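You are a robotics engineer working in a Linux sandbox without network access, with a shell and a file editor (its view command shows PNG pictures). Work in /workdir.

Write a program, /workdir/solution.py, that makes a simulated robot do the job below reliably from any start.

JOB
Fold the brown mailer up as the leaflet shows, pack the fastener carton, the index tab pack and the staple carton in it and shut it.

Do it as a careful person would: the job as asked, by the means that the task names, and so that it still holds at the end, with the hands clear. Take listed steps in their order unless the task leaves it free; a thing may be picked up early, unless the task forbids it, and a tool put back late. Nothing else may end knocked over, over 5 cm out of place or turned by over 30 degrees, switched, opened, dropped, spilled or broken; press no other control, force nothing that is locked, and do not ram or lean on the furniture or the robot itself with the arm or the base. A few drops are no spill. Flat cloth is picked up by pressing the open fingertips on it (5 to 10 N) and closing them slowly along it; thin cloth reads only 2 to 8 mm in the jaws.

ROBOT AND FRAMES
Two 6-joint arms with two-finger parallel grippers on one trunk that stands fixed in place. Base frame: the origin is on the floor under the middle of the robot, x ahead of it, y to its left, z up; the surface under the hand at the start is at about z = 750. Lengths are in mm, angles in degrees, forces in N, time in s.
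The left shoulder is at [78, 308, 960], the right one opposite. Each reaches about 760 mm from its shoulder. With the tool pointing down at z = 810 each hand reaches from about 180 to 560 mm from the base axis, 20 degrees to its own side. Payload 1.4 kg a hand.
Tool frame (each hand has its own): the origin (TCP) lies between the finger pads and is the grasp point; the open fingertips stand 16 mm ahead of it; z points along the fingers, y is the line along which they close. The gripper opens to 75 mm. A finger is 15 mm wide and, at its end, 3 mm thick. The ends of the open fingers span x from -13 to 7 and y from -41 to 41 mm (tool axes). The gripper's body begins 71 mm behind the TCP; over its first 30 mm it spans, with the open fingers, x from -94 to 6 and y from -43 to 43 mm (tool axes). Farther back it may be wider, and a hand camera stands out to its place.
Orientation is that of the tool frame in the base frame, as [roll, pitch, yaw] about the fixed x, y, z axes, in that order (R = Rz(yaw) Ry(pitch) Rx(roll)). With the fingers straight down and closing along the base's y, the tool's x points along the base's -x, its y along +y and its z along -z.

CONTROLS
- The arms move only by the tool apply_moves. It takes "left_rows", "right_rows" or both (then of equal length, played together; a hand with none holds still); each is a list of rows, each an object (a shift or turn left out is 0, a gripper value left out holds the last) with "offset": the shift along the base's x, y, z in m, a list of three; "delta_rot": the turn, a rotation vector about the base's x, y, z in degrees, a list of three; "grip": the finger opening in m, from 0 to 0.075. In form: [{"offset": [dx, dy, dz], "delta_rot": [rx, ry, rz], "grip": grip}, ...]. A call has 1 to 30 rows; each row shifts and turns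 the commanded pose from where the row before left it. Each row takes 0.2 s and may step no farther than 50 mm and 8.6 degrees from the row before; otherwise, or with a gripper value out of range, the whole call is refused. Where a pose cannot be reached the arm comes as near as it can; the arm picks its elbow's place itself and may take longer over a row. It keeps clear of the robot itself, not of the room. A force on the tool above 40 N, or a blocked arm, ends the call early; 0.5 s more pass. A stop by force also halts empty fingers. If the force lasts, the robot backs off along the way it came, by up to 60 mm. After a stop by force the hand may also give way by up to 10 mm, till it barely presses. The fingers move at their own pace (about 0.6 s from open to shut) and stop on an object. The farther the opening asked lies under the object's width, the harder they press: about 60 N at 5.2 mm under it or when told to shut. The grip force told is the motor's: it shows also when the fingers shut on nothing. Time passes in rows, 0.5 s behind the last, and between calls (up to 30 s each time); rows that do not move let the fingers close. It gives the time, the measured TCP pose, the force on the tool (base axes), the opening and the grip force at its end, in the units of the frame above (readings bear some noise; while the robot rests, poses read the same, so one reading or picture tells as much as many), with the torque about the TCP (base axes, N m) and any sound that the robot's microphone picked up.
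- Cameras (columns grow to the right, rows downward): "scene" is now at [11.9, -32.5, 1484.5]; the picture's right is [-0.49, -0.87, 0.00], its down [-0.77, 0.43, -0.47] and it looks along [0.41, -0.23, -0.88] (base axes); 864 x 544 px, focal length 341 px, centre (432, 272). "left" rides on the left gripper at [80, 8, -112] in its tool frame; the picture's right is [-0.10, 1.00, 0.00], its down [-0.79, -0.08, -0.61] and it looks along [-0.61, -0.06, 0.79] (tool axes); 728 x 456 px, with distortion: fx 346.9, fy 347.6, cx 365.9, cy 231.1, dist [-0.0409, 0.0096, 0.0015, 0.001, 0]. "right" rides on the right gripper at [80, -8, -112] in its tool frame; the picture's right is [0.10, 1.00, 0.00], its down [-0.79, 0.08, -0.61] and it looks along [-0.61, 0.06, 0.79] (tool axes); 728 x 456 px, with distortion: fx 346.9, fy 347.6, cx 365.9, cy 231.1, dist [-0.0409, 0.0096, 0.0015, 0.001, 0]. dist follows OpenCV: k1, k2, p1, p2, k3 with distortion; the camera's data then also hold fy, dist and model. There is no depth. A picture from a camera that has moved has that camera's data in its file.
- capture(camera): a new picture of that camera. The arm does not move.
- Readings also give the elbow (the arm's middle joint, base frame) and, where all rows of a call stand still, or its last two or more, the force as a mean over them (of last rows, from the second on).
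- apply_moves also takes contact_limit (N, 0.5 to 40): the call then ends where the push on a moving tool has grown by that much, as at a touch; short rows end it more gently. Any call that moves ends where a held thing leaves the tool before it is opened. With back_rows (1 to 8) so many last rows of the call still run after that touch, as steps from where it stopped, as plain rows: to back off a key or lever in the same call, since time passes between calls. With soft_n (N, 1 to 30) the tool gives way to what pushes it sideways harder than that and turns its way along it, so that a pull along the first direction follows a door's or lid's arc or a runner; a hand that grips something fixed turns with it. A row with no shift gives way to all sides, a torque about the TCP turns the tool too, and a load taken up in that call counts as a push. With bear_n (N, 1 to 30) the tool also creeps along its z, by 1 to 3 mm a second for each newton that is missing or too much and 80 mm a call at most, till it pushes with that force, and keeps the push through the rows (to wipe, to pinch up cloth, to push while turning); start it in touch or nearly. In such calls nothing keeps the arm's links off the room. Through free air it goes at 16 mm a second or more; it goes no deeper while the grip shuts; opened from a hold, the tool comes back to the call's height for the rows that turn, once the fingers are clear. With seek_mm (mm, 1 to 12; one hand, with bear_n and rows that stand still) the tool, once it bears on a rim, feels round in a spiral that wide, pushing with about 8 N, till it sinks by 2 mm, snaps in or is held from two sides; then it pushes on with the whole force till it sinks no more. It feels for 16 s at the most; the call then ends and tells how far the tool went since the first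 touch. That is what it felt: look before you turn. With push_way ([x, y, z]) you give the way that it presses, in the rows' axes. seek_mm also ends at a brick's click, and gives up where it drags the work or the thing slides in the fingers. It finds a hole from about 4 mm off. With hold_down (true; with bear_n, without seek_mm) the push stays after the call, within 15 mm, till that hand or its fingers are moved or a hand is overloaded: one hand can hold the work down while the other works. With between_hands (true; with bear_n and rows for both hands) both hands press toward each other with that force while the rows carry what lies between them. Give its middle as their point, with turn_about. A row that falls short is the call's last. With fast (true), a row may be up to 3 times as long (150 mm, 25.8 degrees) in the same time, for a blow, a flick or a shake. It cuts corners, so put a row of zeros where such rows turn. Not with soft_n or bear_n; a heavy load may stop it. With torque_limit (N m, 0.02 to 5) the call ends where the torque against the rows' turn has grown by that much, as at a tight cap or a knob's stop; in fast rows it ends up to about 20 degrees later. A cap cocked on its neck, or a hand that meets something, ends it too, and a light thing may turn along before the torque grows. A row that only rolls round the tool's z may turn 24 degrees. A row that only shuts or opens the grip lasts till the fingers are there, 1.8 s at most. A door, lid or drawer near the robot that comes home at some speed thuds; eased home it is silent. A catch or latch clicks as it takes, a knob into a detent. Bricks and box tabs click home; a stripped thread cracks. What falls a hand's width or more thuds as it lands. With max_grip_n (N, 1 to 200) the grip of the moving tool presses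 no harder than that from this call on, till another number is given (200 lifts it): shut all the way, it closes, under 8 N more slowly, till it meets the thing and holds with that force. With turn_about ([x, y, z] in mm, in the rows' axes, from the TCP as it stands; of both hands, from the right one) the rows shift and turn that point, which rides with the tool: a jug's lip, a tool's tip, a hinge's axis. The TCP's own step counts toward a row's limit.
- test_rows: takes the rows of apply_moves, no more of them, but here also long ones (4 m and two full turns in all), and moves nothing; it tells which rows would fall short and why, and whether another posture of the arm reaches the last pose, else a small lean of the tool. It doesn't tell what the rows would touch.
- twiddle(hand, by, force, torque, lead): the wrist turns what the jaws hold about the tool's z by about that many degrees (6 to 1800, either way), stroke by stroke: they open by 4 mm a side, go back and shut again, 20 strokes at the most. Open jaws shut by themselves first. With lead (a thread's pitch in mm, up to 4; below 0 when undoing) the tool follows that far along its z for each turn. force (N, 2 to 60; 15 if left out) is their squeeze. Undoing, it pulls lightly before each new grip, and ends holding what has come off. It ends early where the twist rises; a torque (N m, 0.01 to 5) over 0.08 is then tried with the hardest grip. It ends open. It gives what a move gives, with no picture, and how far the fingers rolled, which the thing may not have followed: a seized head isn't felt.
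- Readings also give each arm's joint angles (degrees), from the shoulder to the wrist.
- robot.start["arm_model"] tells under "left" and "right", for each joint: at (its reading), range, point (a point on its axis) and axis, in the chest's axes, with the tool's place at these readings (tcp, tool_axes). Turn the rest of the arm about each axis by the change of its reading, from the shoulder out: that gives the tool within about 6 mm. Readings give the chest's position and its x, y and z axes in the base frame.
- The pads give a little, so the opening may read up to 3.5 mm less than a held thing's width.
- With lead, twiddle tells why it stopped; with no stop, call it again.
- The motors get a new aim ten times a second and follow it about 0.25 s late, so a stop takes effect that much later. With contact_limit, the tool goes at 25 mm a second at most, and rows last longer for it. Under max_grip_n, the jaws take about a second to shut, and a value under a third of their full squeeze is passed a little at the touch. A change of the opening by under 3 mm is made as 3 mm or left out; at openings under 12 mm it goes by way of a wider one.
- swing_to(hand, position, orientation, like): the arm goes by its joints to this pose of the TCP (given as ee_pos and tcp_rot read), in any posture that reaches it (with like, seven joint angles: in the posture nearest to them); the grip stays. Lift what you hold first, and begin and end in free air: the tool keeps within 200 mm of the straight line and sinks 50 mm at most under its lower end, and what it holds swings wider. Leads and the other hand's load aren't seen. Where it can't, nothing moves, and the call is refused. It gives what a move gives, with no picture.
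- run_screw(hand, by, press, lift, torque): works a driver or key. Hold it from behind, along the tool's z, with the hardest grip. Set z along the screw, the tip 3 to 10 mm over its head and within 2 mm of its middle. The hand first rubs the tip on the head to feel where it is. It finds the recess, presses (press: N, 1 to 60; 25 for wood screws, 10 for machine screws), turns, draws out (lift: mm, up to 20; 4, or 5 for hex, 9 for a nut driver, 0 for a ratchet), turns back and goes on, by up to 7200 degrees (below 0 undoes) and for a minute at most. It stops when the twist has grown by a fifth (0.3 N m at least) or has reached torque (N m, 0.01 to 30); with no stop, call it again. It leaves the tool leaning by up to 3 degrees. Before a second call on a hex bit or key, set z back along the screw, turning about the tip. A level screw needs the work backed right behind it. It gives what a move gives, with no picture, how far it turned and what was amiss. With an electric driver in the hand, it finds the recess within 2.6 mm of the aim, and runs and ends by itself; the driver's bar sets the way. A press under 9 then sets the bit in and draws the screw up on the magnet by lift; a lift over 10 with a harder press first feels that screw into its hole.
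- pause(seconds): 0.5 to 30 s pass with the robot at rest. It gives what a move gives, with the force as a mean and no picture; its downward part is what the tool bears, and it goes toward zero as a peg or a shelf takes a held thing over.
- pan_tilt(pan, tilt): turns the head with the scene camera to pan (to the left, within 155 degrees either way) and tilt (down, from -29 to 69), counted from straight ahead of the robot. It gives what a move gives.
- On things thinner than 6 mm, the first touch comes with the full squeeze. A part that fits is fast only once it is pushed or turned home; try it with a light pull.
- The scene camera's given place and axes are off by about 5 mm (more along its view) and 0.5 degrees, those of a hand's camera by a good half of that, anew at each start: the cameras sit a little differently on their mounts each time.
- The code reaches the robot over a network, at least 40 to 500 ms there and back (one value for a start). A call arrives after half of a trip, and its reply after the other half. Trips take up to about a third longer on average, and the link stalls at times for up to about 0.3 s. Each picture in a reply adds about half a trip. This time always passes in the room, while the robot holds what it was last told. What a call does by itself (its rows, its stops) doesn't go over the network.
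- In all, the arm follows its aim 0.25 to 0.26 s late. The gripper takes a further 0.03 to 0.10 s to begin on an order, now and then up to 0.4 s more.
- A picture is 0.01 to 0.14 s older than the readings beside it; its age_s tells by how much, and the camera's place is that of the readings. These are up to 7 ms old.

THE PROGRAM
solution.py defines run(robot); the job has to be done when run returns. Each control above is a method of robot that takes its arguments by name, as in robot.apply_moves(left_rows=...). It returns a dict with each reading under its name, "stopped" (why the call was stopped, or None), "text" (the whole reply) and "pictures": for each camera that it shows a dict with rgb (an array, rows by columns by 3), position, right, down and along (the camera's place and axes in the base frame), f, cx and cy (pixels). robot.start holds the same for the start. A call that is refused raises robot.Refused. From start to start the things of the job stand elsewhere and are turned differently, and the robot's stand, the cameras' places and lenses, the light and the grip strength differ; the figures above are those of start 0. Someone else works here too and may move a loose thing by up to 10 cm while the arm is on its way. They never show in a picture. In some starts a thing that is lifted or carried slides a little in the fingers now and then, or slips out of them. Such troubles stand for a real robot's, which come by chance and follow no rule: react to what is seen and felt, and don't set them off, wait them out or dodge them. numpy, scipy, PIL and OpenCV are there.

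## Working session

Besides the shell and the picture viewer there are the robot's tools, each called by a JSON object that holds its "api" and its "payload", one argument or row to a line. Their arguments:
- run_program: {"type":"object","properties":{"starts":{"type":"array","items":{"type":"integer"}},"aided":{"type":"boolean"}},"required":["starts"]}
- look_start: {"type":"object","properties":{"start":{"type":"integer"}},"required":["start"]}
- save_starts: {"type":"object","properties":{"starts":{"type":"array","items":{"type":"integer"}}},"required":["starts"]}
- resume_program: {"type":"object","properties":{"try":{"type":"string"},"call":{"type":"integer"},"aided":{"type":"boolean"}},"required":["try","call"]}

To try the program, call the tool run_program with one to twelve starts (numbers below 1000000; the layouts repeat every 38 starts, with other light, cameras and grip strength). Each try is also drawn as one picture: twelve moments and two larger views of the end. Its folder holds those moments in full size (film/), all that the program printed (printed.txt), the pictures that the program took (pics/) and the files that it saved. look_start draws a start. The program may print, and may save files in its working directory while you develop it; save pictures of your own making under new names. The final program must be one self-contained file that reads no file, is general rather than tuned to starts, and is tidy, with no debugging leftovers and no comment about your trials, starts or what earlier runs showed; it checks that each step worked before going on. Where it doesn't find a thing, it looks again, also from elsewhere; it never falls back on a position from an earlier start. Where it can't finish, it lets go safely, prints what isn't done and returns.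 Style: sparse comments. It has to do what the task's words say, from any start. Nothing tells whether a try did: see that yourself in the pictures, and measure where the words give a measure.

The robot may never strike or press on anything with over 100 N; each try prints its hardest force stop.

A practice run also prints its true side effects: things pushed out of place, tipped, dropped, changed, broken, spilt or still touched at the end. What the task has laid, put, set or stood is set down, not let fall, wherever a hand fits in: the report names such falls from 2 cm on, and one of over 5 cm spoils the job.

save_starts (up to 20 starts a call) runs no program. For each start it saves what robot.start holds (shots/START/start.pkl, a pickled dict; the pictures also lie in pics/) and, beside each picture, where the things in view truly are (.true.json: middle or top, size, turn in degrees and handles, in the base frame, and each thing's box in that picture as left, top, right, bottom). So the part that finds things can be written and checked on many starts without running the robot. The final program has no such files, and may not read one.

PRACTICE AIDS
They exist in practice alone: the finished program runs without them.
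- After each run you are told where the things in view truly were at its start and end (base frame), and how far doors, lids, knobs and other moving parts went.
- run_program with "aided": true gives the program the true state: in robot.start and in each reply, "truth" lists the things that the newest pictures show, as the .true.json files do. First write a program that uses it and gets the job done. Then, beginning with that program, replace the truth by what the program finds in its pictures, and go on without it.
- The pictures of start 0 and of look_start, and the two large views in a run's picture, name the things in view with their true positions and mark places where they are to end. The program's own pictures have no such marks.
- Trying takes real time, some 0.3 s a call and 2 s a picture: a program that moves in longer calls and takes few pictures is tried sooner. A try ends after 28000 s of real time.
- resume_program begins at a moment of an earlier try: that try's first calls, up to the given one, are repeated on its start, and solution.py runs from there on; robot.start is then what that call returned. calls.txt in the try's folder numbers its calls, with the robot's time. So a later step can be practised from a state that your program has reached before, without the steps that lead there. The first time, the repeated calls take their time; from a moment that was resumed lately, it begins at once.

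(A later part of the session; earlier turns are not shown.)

```bash
cd /workdir; cat src/d_rig.py; cat src/dbg.py; cat solution.py
```

```text
from c_cam import *


# ---------------------------------------------------------------- moving the arms

class To:
    """A place on a hand's way: the tool's pose, the opening, the push (N) and the speed (mm a second)."""

    def __init__(self, T, grip=None, push=(0, 0, 0), speed=120):
        self.T, self.grip, self.push, self.speed = T, grip, vec(*push), speed


def route(A, stops, about):
    rows = []
    for B in stops:
        grip = A.grip if B.grip is None else B.grip
        pace = B.speed / 5
        far = np.linalg.norm(apply(B.T, about) - apply(A.T, about))
        n = int(np.ceil(max(1, far / pace, gap(A.T, B.T)[1] / min(7, pace / 1.5), abs(grip - A.grip) / max(pace, 12),
                            np.linalg.norm(B.push - A.push) / max(pace / 2, 2.5))))
        rows += [To(blend(A.T, B.T, t, about), A.grip + (grip - A.grip) * t, A.push + (B.push - A.push) * t)
                 for t in np.arange(1, n + 1) / n]
        A = rows[-1]
    return rows


class Rig:
    def __init__(self, robot):
        self.robot = robot
        self.arms = {h: Arm(h, robot.start) for h in HANDS}
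        self.clicks = 0
        self.squeeze = 200
        self.sightings = []
        self.tips = []
        self.scene_error = np.eye(4)

    def call(self, name, **args):
        return getattr(self.robot, name)(**args)

    def here(self, hand):
        arm = self.arms[hand]
        return To(arm.goal, arm.grip, arm.push)

    def play(self, paths, free=False):
        """Plays rows of (true pose, grip) with each joint led by its friction."""
        n = max(map(len, paths.values()))
        plans = {}
        for h, path in paths.items():
            arm = self.arms[h]
            aim, way, plan = arm.aim, arm.way, []
            for row in path + path[-1:] * (n - len(path)):
                q = arm.joints_for(row.T)
                if slack(q) < -1:
                    raise Trouble(f'the {h} arm cannot reach {row.T[:3, 3].round()} {q.round()}')
                way = np.clip(way + (q - aim) / .12, -1, 1)
                aim = q
                plan.append((aim, way, row.grip, row.push))
            plans[h] = plan
        self.send(plans)
        if free:
            for h in paths:
                arm = self.arms[h]
                for way in (1, -1):
                    short = np.clip((arm.aim + arm.PLAY * way - arm.q) * way, -.6, .6)
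                    arm.lag[way] += .3 * short * (arm.way == way)

    def send(self, plans):
        """Plays steps of (joints, way, grip, push); where a thing merely slips from the jaws, it goes on."""
        rows, steps = {h: [] for h in plans}, []
        for k, step in enumerate(zip(*plans.values())):
            targets = {}
            for h, (aim, way, _, push) in zip(plans, step):
                arm = self.arms[h]
                q = aim + arm.lead(way) + give(h, aim + arm.offset, push, arm.point)
                q = np.clip(q, LIMITS[:, 0] + (1, 1, -4, .5, .5, .5), LIMITS[:, 1] - .5)
                targets[h] = forward(h, q)
            parts = int(max(np.ceil(max(np.divide(gap(self.arms[h].command, T), (49, 8.4)))) for h, T in targets.items()))
            parts = max(parts, 1)
            steps += [k] * parts
            for h, (aim, way, grip, push) in zip(plans, step):
                arm = self.arms[h]
                row = {'offset': ((targets[h][:3, 3] - arm.command[:3, 3]) / parts / 1000).tolist(),
                       'delta_rot': (to_rotvec(targets[h][:3, :3] @ arm.command[:3, :3].T) / parts).tolist(),
                       'grip': float(np.clip(grip, 0, 75)) / 1000}
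                rows[h] += [row] * parts
                arm.command, arm.aim, arm.way, arm.grip, arm.push = targets[h], aim, way, grip, push
        for a in range(0, len(steps), 30):
            reply = self.call('apply_moves', **{h + '_rows': r[a:a + 30] for h, r in rows.items()}, max_grip_n=self.squeeze)
            self.take(reply)
            why = reply['stopped']
            slipped = why and re.search(r'row (\d+).*left the tool', why)
            if slipped:
                k = steps[a + int(slipped[1]) - 1]
                for arm in self.arms.values():
                    arm.command = arm.reading
                still = {h: [(arm.aim, arm.way, arm.grip, arm.push)] * (steps[-1] + 1) for h, arm in self.arms.items()}
                return self.send({h: plan[k:] for h, plan in {**still, **plans}.items()})
            if why:
                for arm in self.arms.values():
                    arm.stay()
            if why or 'out of reach' in reply['text']:
                raise Trouble(f"the arm was stopped ({why or 'out of reach'})")

    def take(self, reply):
        for arm in self.arms.values():
            arm.read(reply)
        self.clicks += sum(line.count('click') for line in reply['text'].split('\n') if line.startswith('heard'))

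    def move(self, hand, *stops, free=False):
        self.play({hand: route(self.here(hand), stops, self.arms[hand].point)}, free)

    def both(self, stops):
        self.play({h: route(self.here(h), s, self.arms[h].point) for h, s in stops.items()})

    def swing(self, goals):
        """Takes hands through free air by their joints; goals holds a (pose, grip) for each."""
        paths = {}
        for h, (T, grip) in goals.items():
            arm = self.arms[h]
            q = arm.joints_for(T)
            n = int(np.ceil(max(np.abs(q - arm.aim).max() / 5, gap(arm.goal, T)[0] / 32, 1))) + 2
            ease = np.linspace(0, 1, n + 1)[1:]
            ease = .5 * ease + .25 * (1 - np.cos(np.pi * ease))
            paths[h] = [To(forward(h, arm.aim + (q - arm.aim) * t + arm.offset), arm.grip if grip is None else grip)
                        for t in ease]
            paths[h].append(paths[h][-1])
        self.play(paths, free=True)

    def settle(self, *hands, within=1.2, tries=3):
        """Nudges joints that have stuck short of their aim or slid past it."""
        for _ in range(tries):
            plans = {}
            for h in hands:
                arm = self.arms[h]
                if gap(arm.pose, arm.goal)[0] < within:
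                    continue
                miss = arm.aim + arm.offset - arm.true_joints(arm.q)
                way = np.where(np.abs(miss) > .12, np.sign(miss), arm.way)
                for s in (1, -1):
                    arm.lag[s] += (arm.way == s) * np.where(way == s, .8, .4) * np.clip(miss * s, -.6, .6)
                plans[h] = [(arm.aim, way, arm.grip, arm.push)] * 2
            if not plans:
                return
            self.send(plans)

    def follow(self, hand, stop, way, added, within=np.inf):
        """Goes to a stop with some push added along a way, and gives the push that its lag calls for next."""
        arm = self.arms[hand]
        for _ in range(4):
            self.move(hand, To(stop.T, stop.grip, stop.push + added * way, stop.speed))
            lever = levers(hand, arm.q, arm.point)
            stiffness = way @ np.linalg.solve(lever.T @ (lever / STIFFNESS[:, None]) / 1000 + np.eye(3), way)
            short = arm.short @ way
            added = np.clip(added + .45 * stiffness * short, -2.5, 2.5)
            if short < within:
                break
        return added

    def look(self, name):
        view = View(name, self.call('capture', camera=name)['pictures'][name])
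        if name == 'scene':
            view.T = view.told @ self.scene_error
            return view
        arm = self.arms[name]
        view.q = inverse(name, view.told @ inv(camera_mount(name))) - arm.PLAY * arm.way
        view.T = forward(name, view.q + arm.offset) @ arm.mount
        view.hide(hand_solids(arm.opening), 12, arm.mount)
        return view

    def calibrate(self, guesses):
        """Fits the joints' offsets, the cameras' seats and each place of the blank to all sightings."""
        def unpack(x):
            offsets, seats = {}, {}
            for h, k in zip(HANDS, (0, 12)):
                mount = camera_mount(h)
                offsets[h] = x[k:k + 6]
                seats[h] = frame(mount[:3, 3] + x[k + 6:k + 9], from_rotvec(x[k + 9:k + 12]) @ mount[:3, :3])
            blanks = [flat(M[0, 3] + d[0], M[1, 3] + d[1], yaw_of(M) + d[2])
                      for M, d in zip(guesses, x[24:].reshape(-1, 3))]
            return blanks, offsets, seats

        spread = np.r_[np.tile([1.2, 1, 1, 3, 2.5, 2.5, 3, 3, 3, .4, .4, .4], 2), np.tile([7, 7, .6], len(guesses))]

        def residuals(x):
            blanks, offsets, seats = unpack(x)
            r = [x / spread]
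            for h, q, T, k in self.sightings:
                E = inv(forward(h, q + offsets[h])) @ blanks[k] @ T @ inv(seats[h])
                r += [E[:3, 3] / .8, to_rotvec(E[:3, :3]) / .25]
            for view, tip, uv in self.tips:
                r.append((view.project(tip, seats[view.name]) - uv) / .7)
            return np.concatenate(r)

        fit = least_squares(residuals, 0 * spread, loss='soft_l1', max_nfev=25)
        blanks, offsets, seats = unpack(fit.x)
        for h, arm in self.arms.items():
            arm.offset, arm.mount = offsets[h], seats[h]
        self.misfit = np.percentile(np.abs(fit.fun[len(spread):]), 80)
        return blanks[-1]

    def wait(self, seconds):
        self.take(self.call('pause', seconds=seconds))
import sys,pickle,os,time
from e_job import *
from PIL import Image
np.set_printoptions(precision=1,suppress=True,linewidth=200)
SHORT={'front wall':'F','back wall':'B','left front ear':'lfe','right front ear':'rfe','left back ear':'lbe','right back ear':'rbe','left outer wall':'lo','right outer wall':'ro','left wall top':'lt','right wall top':'rt','left inner wall':'li','right inner wall':'ri','lid':'L','left lid wing':'lw','right lid wing':'rw','tuck flap':'T'}
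class DRig(Rig):
    n=0; now=0; watch=(); full=False; truth={}; quiet=False
    def call(self,name,**args):
        r=super().call(name,**args); self.n+=1; self.now=r.get('time_s',self.now)
        self.truth={t['name'].replace('brown mailer ',''):t for t in r.get('truth',[])}
        if name!='capture':
            odd=[l for l in r['text'].split('\n') if not l.startswith(('time_s','left_','right_','chest','head pan','left joints','right joints'))]
            if odd: print('   !!',self.n,*odd)
        return r
    def state(self):
        t=self.truth; m=t.get('brown mailer')
        s=' '.join(f"{v}={t[k]['now']:.1f}" for k,v in SHORT.items() if k in t and (min(abs(t[k]['now']),abs(t[k]['now']-90))>1.5 or self.full or (k in self.watch)))
        return (f"M={m['centre'][0]:.0f},{m['centre'][1]:.0f},{m['centre'][2]:.0f} {m['yaw']:.0f} t{m['tilt']} " if m else '')+s
    def tell(self,tag,M=np.eye(4),hands=HANDS,cams=('scene',)):
        tr={}
        for c in cams:
            v=self.look(c); tr.update(self.truth); Image.fromarray(v.rgb).save(f'v_{self.n:03d}_{tag.replace(" ","_")}_{c}.jpg',quality=90)
        if cams: self.truth=tr
        s=''
        for h in hands:
            a=self.arms[h]; s+=f" {h[0]}: p={apply(inv(M),a.pose[:3,3])} e={M[:3,:3].T@(a.pose[:3,3]-a.goal[:3,3])} o={a.opening:.0f}"
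        print(f'#{self.n} {self.now:.0f}s {tag}:',self.state(),s)
    def save(self,name,**extra):
        d={k:v for k,v in self.__dict__.items() if k!='robot'}
        pickle.dump((d,extra),open(f'ck_{name}.pkl','wb')); print(f'== checkpoint {name} at call {self.n}')
    def load(self,run,name):
        d,extra=pickle.load(open(f'/workdir/runs/{run}/ck_{name}.pkl','rb')); self.__dict__.update(d)
        for a in self.arms.values(): a.__dict__.setdefault('push',np.zeros(3)); a.__dict__.setdefault('point',vec(2,0,16))
        return extra
def begin():
    sys.stdout=open('out.txt','w',buffering=1)
def tool(p,z,y,at=(0,0,0)):
    z=unit(z); y=unit(np.array(y,float)-z*(z@np.array(y,float))); R=np.c_[np.cross(y,z),y,z]
    return frame(np.array(p,float)-R@vec(*at),R)
def link_frames(hand,T):
    q=inverse(hand,T); R=rz(q[0]); p=SHOULDER+R@vec(20,0,0); F=[]
    for turn,link in ((q[1],(0,0,264)),(q[2]-90,(245,0,60)),(q[3],(74,0,0))):
        R=R@ry(turn); p=p+R@vec(*link); F.append(frame(p,R))
    F.append(frame(p,R@rz(90-q[4])))
    F=[MIRROR@f for f in F] if hand=='left' else F
    return np.array(F[:3]+[F[3]]+[T@MIRROR if hand=='left' else T])
_link,_sph=pickle.load(open('/workdir/dev/spheres.pkl','rb'))
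def spheres(hand,T):
    f=link_frames(hand,T)[_link]; return np.einsum('kij,kj->ki',f[:,:3,:3],_sph[:,:3])+f[:,:3,3]
def clear(L,R):
    A,B=spheres('left',L),spheres('right',R)
    return (np.linalg.norm(A[:,None]-B[None],axis=-1)-_sph[:,3][:,None]-_sph[:,3][None]).min()
def room(hand,T):
    s=spheres(hand,T); r=_sph[:,3]; use=_link>=2
    box=np.hypot(np.maximum(s[:,0]-160,0),np.maximum(s[:,2]-885,0))-r
    cyl=np.hypot(s[:,0]-60,s[:,1]-(300 if hand=='left' else -300))-r-62
    return min(box[use].min(),cyl[use].min())

class DJob(Job):
    forces=False; errors=False
    def note(self,tag,*cams):
        rig=self.rig; tr=dict(rig.truth)
        for c in cams:
            v=rig.look(c); tr.update(rig.truth); Image.fromarray(v.rgb).save(f'v_{rig.n:03d}_{tag.split()[0]}_{c}.jpg',quality=90)
            v.soft=None; v.hidden=v.hidden.astype(np.uint8); pickle.dump((v,rig.truth,self.M,dict(self.folds)),open(f'v_{rig.n:03d}_{tag.split()[0]}_{c}.pkl','wb'))
        rig.truth=tr
        s=''
        for h in HANDS:
            p=self.where(h)
            if np.hypot(*p[:2])<330 and p[2]<190: s+=f" {h[0].upper()}{p}"+(f"o{rig.arms[h].opening:.0f}")+(f" F{self.M[:3,:3].T@rig.arms[h].force}" if self.forces else '')+(f" e{p-apply(inv(self.M)@rig.arms[h].goal,rig.arms[h].point)} p{self.M[:3,:3].T@rig.arms[h].push}" if self.errors else '')
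        print(f'#{rig.n} {rig.now:.0f}s {tag}:',rig.state(),s)
    def save(self,name):
        for v,_,_ in self.rig.tips: v.rgb=v.soft=v.hidden=None
        self.rig.save(name,**{k:v for k,v in self.__dict__.items() if k!='rig'})
    def load(self,run,name):
        self.__dict__.update(self.rig.load(run,name))
    def mark(self,name): self.save(name)
def start(robot,run=None,name=None):
    begin(); job=DJob(DRig(robot))
    if run: job.load(run,name)
    return job

LONG={'front wall':'front','back wall':'back','lid':'lid','tuck flap':'flap'}
for _s in ('left','right'): LONG.update({f'{_s} front ear':f'{_s} front ear',f'{_s} back ear':f'{_s} back ear',f'{_s} outer wall':f'{_s} outer',f'{_s} wall top':f'{_s} top',f'{_s} inner wall':f'{_s} inner',f'{_s} lid wing':f'{_s} wing'})
def true_folds(t): return {v:t[k]['now'] for k,v in LONG.items() if k in t}
def load_view(f):
    v,t,M,folds=pickle.load(open(f,'rb')); v.soft=cv2.GaussianBlur(v.rgb.astype(np.float32),(0,0),.7); v.hidden=v.hidden.astype(np.float32); return v,t,M,folds
def overlay(v,M,folds,z=3,pad=25):
    e=Edges(v,M,folds); e.find(2); lo=np.maximum(e.uv.min(0)-pad,0).astype(int); hi=(e.uv.max(0)+pad).astype(int)
    im=cv2.resize(v.rgb[lo[1]:hi[1],lo[0]:hi[0]],None,fx=z,fy=z,interpolation=cv2.INTER_CUBIC); r=np.abs(e.miss(frames_of(M,folds)))
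    for p,f,d,c in zip(e.uv,e.found,r,e.clear): cv2.circle(im,tuple(((p-lo+.5)*z).astype(int)),1,((0,255,0) if c else (0,255,255)) if f and d<1 else (255,0,0),-1)
    return im
def sheet(ims,cols=3,file='/workdir/dev/v.png',w=None):
    w=w or 1400//cols; ims=[cv2.resize(i,(w,int(i.shape[0]*w/i.shape[1])),interpolation=cv2.INTER_AREA) for i in ims]; h=max(i.shape[0] for i in ims)
    W=np.zeros((h*((len(ims)+cols-1)//cols),w*cols,3),np.uint8)
    for k,i in enumerate(ims): W[k//cols*h:k//cols*h+i.shape[0],k%cols*w:(k%cols+1)*w]=i
    Image.fromarray(W).save(file)
import sys; sys.path.insert(0,'/workdir/src')
from dbg import *
import traceback
def run(robot):
    job=start(robot); rig=job.rig
    try: job.work()
    except Exception as e:
        print('TB',' < '.join(f'{f.name}:{f.lineno}' for f in traceback.extract_tb(e.__traceback__)[::-1]),repr(e)); job.note('FAILED','scene')
```

```bash
cd /workdir; sed -n 1,400p src/e_job.py
```

```text
from d_rig import *


# ---------------------------------------------------------------- the job

PARK = {'left': leaning('left', (250, 450, 960)), 'right': leaning('right', (250, -450, 960))}
OTHER = {'left': 'right', 'right': 'left'}
SET_TIME = 8
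CLEAR = 100
MIDDLE = vec(2, 0, 16)
PALM = vec(6, 0, -71)


def reach_of(hand, p):
    return np.hypot(p[0] - 60, p[1] - (300 if hand == 'left' else -300))


def at_ease(hand, T):
    q = inverse(hand, T)
    return slack(q) > 10 and q[2] > 54


def lean_for(hand, p, least=0, roll=0):
    """The least lean at which a hand's fingertips get to p with the joints well off their stops."""
    return next((a for a in range(least, 40, 2) if at_ease(hand, leaning(hand, p, a, roll, TIP))), 40)


class Job:
    def __init__(self, rig):
        self.rig = rig
        self.M = np.eye(4)
        self.folds = {}
        self.places = []
        self.colours = {}
        self.home = None

    def note(self, tag, *cams):
        pass

    def to(self, hand, p, pose, grip=None, push=(0, 0, 0), speed=120):
        """A stop for the hand's working point, all in the mailer's frame."""
        R = stance(*pose) if len(pose) == 3 and np.ndim(pose) == 1 else pose
        T = self.M @ frame(vec(*p) - R @ self.rig.arms[hand].point, R)
        return To(T, grip, self.M[:3, :3] @ vec(*push), speed)

    def where(self, hand):
        arm = self.rig.arms[hand]
        return apply(inv(self.M) @ arm.pose, arm.point)

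    def park(self, *hands):
        self.rig.swing({h: (PARK[h], None) for h in hands})

    # ------------------------------------------------------------ finding and placing the blank

    def find_blank(self):
        for pan in (-15, -35, 5):
            self.rig.take(self.rig.call('pan_tilt', pan=pan, tilt=60))
            view = self.rig.look('scene')
            seen, agreed = fit_blank(view, spot_blank(view), (8, 5, 3, 2))
            if agreed > .7:
                X = view.T @ inv(seen)
                return flat(X[0, 3], X[1, 3], yaw_of(X)), view, seen
        raise Trouble('the flat mailer is nowhere to be seen')

    def survey(self):
        """Finds the blank and uses it as a target to calibrate both arms."""
        rig = self.rig
        for _ in range(3):
            M, view, seen = self.find_blank()
            kept = len(rig.sightings), len(rig.tips), len(self.places)
            X = view.told @ inv(seen)
            self.places.append(flat(X[0, 3], X[1, 3], yaw_of(X)))
            for h in HANDS:
                for back, up, lean, roll in ((40, 115, 10, 0), (10, 60, 24, 55), (10, 60, 10, -55), (30, 50, 34, 0)):
                    p = M[:3, 3] + rz(heading(h, M[:3, 3])) @ vec(-back, 0, up)
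                    p[0] = max(p[0], 330)
                    while not at_ease(h, leaning(h, p, lean_for(h, p, lean, roll), roll, TIP)) and reach_of(h, p) > 400:
                        p = p + rz(heading(h, p)) @ vec(-8, 0, 2)
                    rig.swing({h: (leaning(h, p, lean_for(h, p, lean, roll), roll, TIP), 75)})
                    shot = rig.look(h)
                    T, agreed = fit_blank(shot, M, (24, 20, 16, 12, 8, 5, 3, 3), rough=True)
                    if agreed > .6:
                        rig.sightings.append((h, shot.q, T, len(self.places) - 1))
                        rig.tips += [(shot, tip, uv) for tip, uv in find_fingertips(shot, rig.arms[h].opening)]
                        M = rig.calibrate(self.places)
                        self.colours[h] = shot.colour_at(apply(M, BLANK_FACE))
                self.park(h)
            _, again, still = self.find_blank()
            counts = [sum(s[0] == h for s in rig.sightings[kept[0]:]) for h in HANDS]
            self.note(f'survey {counts} {rig.misfit:.2f} {M[:2, 3]} {yaw_of(M):.1f}')
            if min(counts) >= 3 and gap(view.told @ inv(seen), again.told @ inv(still))[0] < 8 and rig.misfit < 2:
                rig.scene_error = inv(again.told) @ M @ still
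                self.M = M
                self.colours['scene'] = again.colour_at(apply(again.T @ inv(still), BLANK_FACE))
                return
            del rig.sightings[kept[0]:], rig.tips[kept[1]:], self.places[kept[2]:]
        raise Trouble('the mailer could not be measured')

    def workplace(self):
        """Where the blank is folded: clear of the goods board and short of the leaflet."""
        view = self.rig.look('scene')
        xs, ys = np.arange(600, 900, 3.), np.arange(-380, -80, 3.)
        top = view.from_above(flat(0, 0, 0), xs, ys)
        card = view.colour_at(apply(self.M, BLANK_FACE))
        white = ((top[..., 2] > 1.15 * card[2]) & (top[..., 2] > .78 * top[..., 0])).mean(0) > .08
        foot = xs[white.argmax()] if white.any() else xs[-1]
        self.note(f'leaflet {foot}')
        return flat(np.clip(foot - 312, 368, 388), -232, WORK_YAW)

    def drag(self, goal):
        """Slides the flat blank with one fingertip of each hand."""
        rig = self.rig
        n = int(max(gap(self.M, goal)[0] / 25, gap(self.M, goal)[1] / 6, 1)) + 1
        way = [blend(self.M, goal, t) for t in np.linspace(0, 1, n + 1)]
        spots = [(s * u, v, CARD) for s in (1, -1) for u, v in
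                 ((70, -95), (70, -30), (70, 30), (70, 90), (60, 160), (50, 265), (115, -85), (115, 85), (110, 188),
                  (130, -35), (130, 35), (205, -30), (205, 30))]
        tracks = np.array([apply(T, spots) for T in way])
        nearest = np.array([T[0, 3] - 60 for T in way])[:, None]
        ease = {h: np.minimum(np.minimum(620 - reach_of(h, tracks.T).T, reach_of(h, tracks.T).T - 230),
                              2 * (tracks[..., 0] - np.maximum(nearest, 250)) + 40).min(0) for h in HANDS}
        apart = tracks[:, :, None] - tracks[:, None]
        score = np.minimum(np.minimum(ease['left'][:, None], ease['right'][None]),
                           np.minimum(np.linalg.norm(apart[0], axis=-1) - 230, apart[..., 1].min(0) - 110))
        chosen = dict(zip(HANDS, np.unravel_index(score.argmax(), score.shape)))
        self.note(f'drag {[spots[k] for k in chosen.values()]} {score.max():.0f}')
        stops = {}
        for h, k in chosen.items():
            track = tracks[:, k]
            rig.arms[h].point = TIP
            lean = max(lean_for(h, p, 8) for p in track)
            poses = [leaning(h, p, lean, 0, TIP) for p in track]
            pull = [2.7 * unit(d + 1e-6) + (0, 0, -9) for d in np.diff(track, axis=0)]
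            stops[h] = ([To(shifted(poses[0], (0, 0, 12))), To(poses[0], speed=25), To(poses[0], push=(0, 0, -9), speed=30)],
                        [To(poses[0], push=pull[0])] + [To(T, push=f, speed=200) for T, f in zip(poses[1:], pull)])
        rig.swing({h: (shifted(s[0][0].T, (0, 0, 50)), 0) for h, s in stops.items()})
        rig.both({h: s[0] for h, s in stops.items()})
        rig.play({h: [To(blend(A.T, B.T, t, rig.arms[h].point), 0, B.push) for A, B in zip(s[1][:1] + s[1], s[1])
                      for t in (.34, .67, 1)] for h, s in stops.items()})
        for _ in range(8):
            short = {h: (apply(a.goal, TIP) - apply(a.pose, TIP)) * (1, 1, 0) for h, a in rig.arms.items()}
            self.note(f'short {list(short.values())}')
            if max(map(np.linalg.norm, short.values())) < 4:
                break
            rig.play({h: [To(a.goal, 0, a.push + .1 * np.clip(short[h], -7, 7))] * 2 for h, a in rig.arms.items()})
        rig.both({h: [To(a.pose, push=(0, 0, -9), speed=30)] for h, a in rig.arms.items()})
        self.rise(*HANDS)
        self.park(*HANDS)

    def place_blank(self):
        self.survey()
        goal = self.workplace()
        self.home = goal[:2, 3]
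        for _ in range(5):
            far, turned = gap(self.M, goal)
            if far < 9 and turned < 3:
                break
            self.drag(goal)
            self.M = self.find_blank()[0]
            self.note(f'dragged {self.M[:2, 3]} {yaw_of(self.M):.1f}')
        else:
            raise Trouble('the blank does not follow the fingers')
        self.survey()

    # ------------------------------------------------------------ hands on the card

    def picture(self, camera='scene'):
        view = self.rig.look(camera)
        view.learn_card(self.colours[camera])
        return view

    def likeliest(self, *states, view=None):
        """Which of some guesses at the folds fits a picture best."""
        view, support = view or self.picture(), []
        for folds in states:
            fit = fit_mailer([view], self.M, {**self.folds, **folds}, {'place': 3, **{name: 6 for name in folds}})
            support.append(Edges(view, *fit[:2]).score())
        self.note(f'likeliest {np.round(support)}')
        return int(np.argmax(support))

    def locate(self, loose=(), unsure=(), camera='scene'):
        """Measures the mailer's place and some folds; those in unsure may lie anywhere."""
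        view = self.picture(camera)
        loose = {'place': 8, **{name: 6 for name in loose}}
        M, folds, support = fit_mailer([view], self.M, self.folds, loose, (8, 6, 4, 3, 2))
        for name in unsure:
            folds[name] = max(range(-40, 125, 3), key=lambda a: Edges(view, M, {**folds, name: a}).score())
            loose[name] = 3
        if unsure:
            M, folds, support = fit_mailer([view], M, folds, loose, (3, 2, 2))
        self.M, self.folds = M, folds
        self.note(f'located {self.M[:2, 3]} {yaw_of(self.M):.1f} ' + ' '.join(f'{k}={self.folds[k]:.1f}({support[k][0]}/{support[k][1]})' for k in loose if k in PANELS)
                  + f' {np.sum(list(support.values()), 0)}')

    def spot(self, name, u, v, angle=None, z=0):
        """A point of a panel that is folded by an angle, and the way that its inner face looks."""
        T = placed(self.folds if angle is None else {**self.folds, name: angle}, name)
        return apply(T, (u, v, z)), T[:3, 2]

    def aloft(self, hand, T, height):
        """A pose raised till the fingertips are that high, and leant as far as the arm needs."""
        tip = apply(T, TIP)
        T = shifted(T, (0, 0, max(TABLE + height - tip[2], 0)))
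        tip, axis = apply(T, TIP), rz(heading(hand, tip)) @ vec(0, -1, 0)
        poses = [frame(tip - R @ TIP, R) for R in (from_rotvec(a * axis) @ T[:3, :3] for a in range(0, 30, 3))]
        return next((P for P in poses if at_ease(hand, P)), poses[-1])

    def rise(self, *hands, height=CLEAR):
        arms = self.rig.arms
        self.rig.both({h: [To(arms[h].goal, speed=40), To(self.aloft(h, arms[h].goal, height))] for h in hands})

    def over(self, hand, stop, height=CLEAR):
        """Brings a hand through the air to above a stop."""
        if apply(self.rig.arms[hand].goal, TIP)[2] < TABLE + height - 3:
            self.rise(hand, height=height)
        self.rig.swing({hand: (self.aloft(hand, stop.T, height), stop.grip)})

    def hold(self, hand, u, v, pose, force=20):
        """Pins the card to the table with a shut hand."""
        self.rig.arms[hand].point = TIP
        self.over(hand, self.to(hand, (u, v, 0), pose, 0))
        self.rig.move(hand, self.to(hand, (u, v, 22), pose), self.to(hand, (u, v, CARD), pose, speed=25),
                      self.to(hand, (u, v, CARD), pose, push=(0, 0, -force), speed=25))
        self.folds['base'] = 0
        self.note(f'hold {hand}')

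    def pinch(self, hand, name, u, v, R, opening=36, depth=25):
        """Takes a panel by its faces, the fingertips at (u, v) of it."""
        rig = self.rig
        rig.arms[hand].point = MIDDLE
        T = placed(self.folds, name)
        p, R = apply(T, (u, v, CARD / 2)), T[:3, :3] @ R
        before = self.to(hand, p - (depth + 12) * R[:, 2], R, opening)
        self.over(hand, before)
        rig.move(hand, before, self.to(hand, p, R, speed=60))
        rig.settle(hand)
        rig.move(hand, *[self.to(hand, p, R, g, speed=40) for g in (14, 8, 0, 0, 0, 0)])
        self.note(f'pinched {name}')
        if not .5 < rig.arms[hand].opening < 5:
            raise Trouble(f'the {name} is not between the fingers')

    def carry(self, hand, name, M, press=3, **folds):
        """Moves the mailer, and changes folds, by the panel that a hand has pinched."""
        arm = self.rig.arms[hand]
        grasp = inv(self.M @ placed(self.folds, name)) @ arm.goal
        stops = []
        for t in np.linspace(0, 1, 7)[1:]:
            now = {**self.folds, **{k: self.folds.get(k, 0) * (1 - t) + a * t for k, a in folds.items()}}
            stops.append(To(blend(self.M, M, t) @ placed(now, name) @ grasp, push=(0, 0, -press * (not now.get('base'))), speed=60))
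        self.rig.move(hand, *stops)
        self.M, self.folds = M, now

    def press(self, hand, force):
        self.rig.move(hand, To(self.rig.arms[hand].goal, push=(0, 0, -force), speed=25))

    def let_go(self, hand, opening=24):
        T = self.rig.arms[hand].goal
        self.rig.move(hand, To(T, speed=30), *[To(T, opening)] * 3, To(shifted(T, -35 * T[:3, 2]), speed=70))
        self.rise(hand)

    def peel(self, hand, name, edge, pose, force, angle):
        """Raises a panel off the table by the friction of a fingertip that presses on its cut edge."""
        rig, panel, edge, R = self.rig, PANELS[name], vec(*edge, 0), stance(*pose)
        out, lever = panel.out, (edge - panel.pivot) @ panel.out
        rig.arms[hand].point = vec(6, 20 * np.sign(R[:, 1] @ out), 16)
        pin = rig.here(OTHER[hand])

        def braced(share):
            return To(pin.T, push=pin.push + self.M[:3, :3] @ (share * force * out), speed=10)

        def tipped(a):
            return from_rotvec(a * np.cross((0, 0, 1), out)) @ R

        def pressing(a, speed):
            T = panel.fold(a)
            push = T[:3, :3] @ (-force * np.interp(a, (0, 9), (.7, 1)) * out + (0, 0, min(a / 7, 1.4)))
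            return self.to(hand, apply(T, edge), tipped(a / 2), push=push, speed=speed)

        self.over(hand, self.to(hand, edge + 8 * out, R, 40))
        for _ in range(4):
            rig.move(hand, self.to(hand, edge + 7 * out + (0, 0, 8), R, speed=90))
            rig.settle(hand)
            rig.move(hand, self.to(hand, edge + 5 * out, R, push=(0, 0, -5), speed=18))
            rig.both({hand: [self.to(hand, edge, R, push=-.7 * force * out + (0, 0, -5), speed=5)], OTHER[hand]: [braced(.6)]})
            slid = (edge - self.where(hand)) @ out
            self.note(f'loaded {slid:.1f}')
            if slid < 9:
                rig.move(hand, pressing(0, 5), pressing(250 / lever, 6), pressing(600 / lever, 12),
                         *[pressing(a, lever / 4.5) for a in np.linspace(600 / lever, angle, 7)[1:]])
                view = self.picture()
                lifted = (Edges(view, self.M, {'base': angle - 3, 'back': angle - 3, 'front': 9}).score(), Edges(view, self.M, {}).score())
                self.note(f'peeled {(edge - apply(inv(panel.fold(angle)), self.where(hand))) @ out:.1f} {np.round(lifted)}', 'scene')
            rig.both({hand: [To(rig.arms[hand].goal, speed=12)], OTHER[hand]: [braced(0)]})
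            rig.move(hand, self.to(hand, edge + 9 * out + (0, 0, 10), tipped(17), speed=50))
            if slid < 9 and self.likeliest({'base': angle - 3, 'back': angle - 3, 'front': 9}, {}, view=view) == 0:
                return
            force *= 1.06
        raise Trouble('the card does not come off the table')

    def sweep(self, hand, name, u, v, angles, pose, moment, z=0, speed=50):
        """Takes a fingertip round a panel's hinge, pushing on its outer face; pose depends on the angle."""
        lever = (vec(u, v, 0) - PANELS[name].pivot) @ PANELS[name].out
        stops = []
        for a, share in angles:
            p, inward = self.spot(name, u, v, a, z)
            stops.append(self.to(hand, p, pose(a), push=share * moment / lever * inward, speed=speed))
        self.rig.move(hand, *stops)

    def crease(self, hand, name, u, v, start, pose, moment, most=158, last=1, z=0):
        """Folds a panel nearly flat and holds it there, so that it springs back to about a right angle."""
        self.sweep(hand, name, u, v, [(a, np.interp(a, (most - 30, most), (1, last))) for a in np.linspace(start, most, 12)],
                   pose, moment, z)
        self.folds[name] = most
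        self.rig.wait(SET_TIME)
        self.note(f'flat {name}', 'scene')
        self.sweep(hand, name, u, v, [(most - 15, .8), (130, .5), (110, .2), (90, 0), (78, 0)], pose, moment, z)
        self.folds[name] = 93
        self.rise(hand)
        self.note(f'set {name}', 'scene', hand)

    # ------------------------------------------------------------ the steps

    def crease_front_wall(self):
        """Peels the whole front half up about the back wall's crease to get a finger under the front wall."""
        rig, u = self.rig, 52
        self.hold('left', -20, 85, (34, 10, 70), 22)
        self.peel('right', 'base', (u, -126.2), (6, 6, -6), 10, 38)
        self.note('let go', 'scene')

        def pose(a):
            return stance(-14, np.interp(a, (20, 150), (35, 20)), 0)

        rig.move('right', self.to('right', (u, -131, 4), pose(20), speed=30), self.to('right', (u, -116, 4), pose(20), speed=20))
        self.rise('left', height=40)
        spot, pin = (-35, 35), (26, 7, 80)
        rig.move('left', self.to('left', (*spot, 40), pin), self.to('left', (*spot, 15), pin, speed=40),
                 self.to('left', (*spot, CARD), pin, speed=15), self.to('left', (*spot, CARD), pin, push=(0, 0, -24), speed=25))
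        self.folds.update(front=15, back=8)
        self.note('pinned', 'scene')
        self.crease('right', 'front', u, -114, 10, pose, 150, 156, 5)
        self.rise('left')
        self.folds.update({'base': 8, 'left front ear': -25, 'right front ear': -25})

    def crease_front_ear(self, s):
        hand, name = SIDE[s], SIDE[s] + ' front ear'

        def pose(a):
            return stance(-20, 8, np.interp(a, (-50, 165), (0, 55))) if s > 0 else stance(30, 0, 108)

        self.rig.arms[hand].point = MIDDLE
        first = self.to(hand, self.spot(name, s * 130, -95, -62, -4)[0], pose(-62), 0)
        self.over(hand, first)
        self.rig.move(hand, first)
        self.crease(hand, name, s * 130, -95, -45, pose, 55, z=-4)

    def crease_back_ear(self, s):
        """The back wall's crease has kept a slight bend, so a fingertip fits under the ear's far corner."""
        rig, hand, name, v = self.rig, SIDE[s], SIDE[s] + ' back ear', 102

        def pose(a):
            return stance(-s * np.interp(a, (20, 160), (33, 25)), 13 if s > 0 else 8, 90 if s > 0 else 80)

        rig.arms[hand].point = TIP
        self.over(hand, self.to(hand, (s * 156, v, 0), pose(0), 0))
        rig.move(hand, self.to(hand, (s * 156, v, 12), pose(0), speed=90))
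        rig.settle(hand)
        rig.move(hand, self.to(hand, (s * 154, v, 1), pose(0), push=(0, 0, -2), speed=18),
                 self.to(hand, (s * 137, v, 1), pose(0), push=(-1.5 * s, 0, -1), speed=18))
        self.note('wedged')
        self.crease(hand, name, s * 130, v, 10, pose, 55, 165, z=-3)

    def crease_ears(self):
        self.park(*HANDS)
        self.locate(('base', 'back', 'left front ear', 'right front ear'), ('front',))
        self.hold('right', 45, 25, (0, 6, 0), 16)
        self.crease_back_ear(-1)
        self.rise('right')
        self.park(*HANDS)
        self.folds['base'] = self.folds['back']
        self.locate(('base', 'back', 'front'))
        self.pinch('right', 'front', 32, -102, astride(100))
        self.carry('right', 'front', self.M, base=0)
        self.carry('right', 'front', flat(*self.home, EAR_YAW))
        self.press('right', 10)
        self.locate(('back', 'front'))
        self.crease_front_ear(-1)
        self.let_go('right')
        self.park(*HANDS)
        self.folds['base'] = self.folds['back']
        self.locate(('base', 'back', 'front'))
        self.pinch('left', 'front', -50, -102, astride(60))
        self.carry('left', 'front', self.M, base=0)
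        self.carry('left', 'front', flat(*self.home, SIDE_YAW))
        self.press('left', 10)
        self.locate(('back', 'front'))
        self.crease_front_ear(1)
        self.crease_back_ear(1)
        self.park('right')

    def raise_back_wall(self):
```

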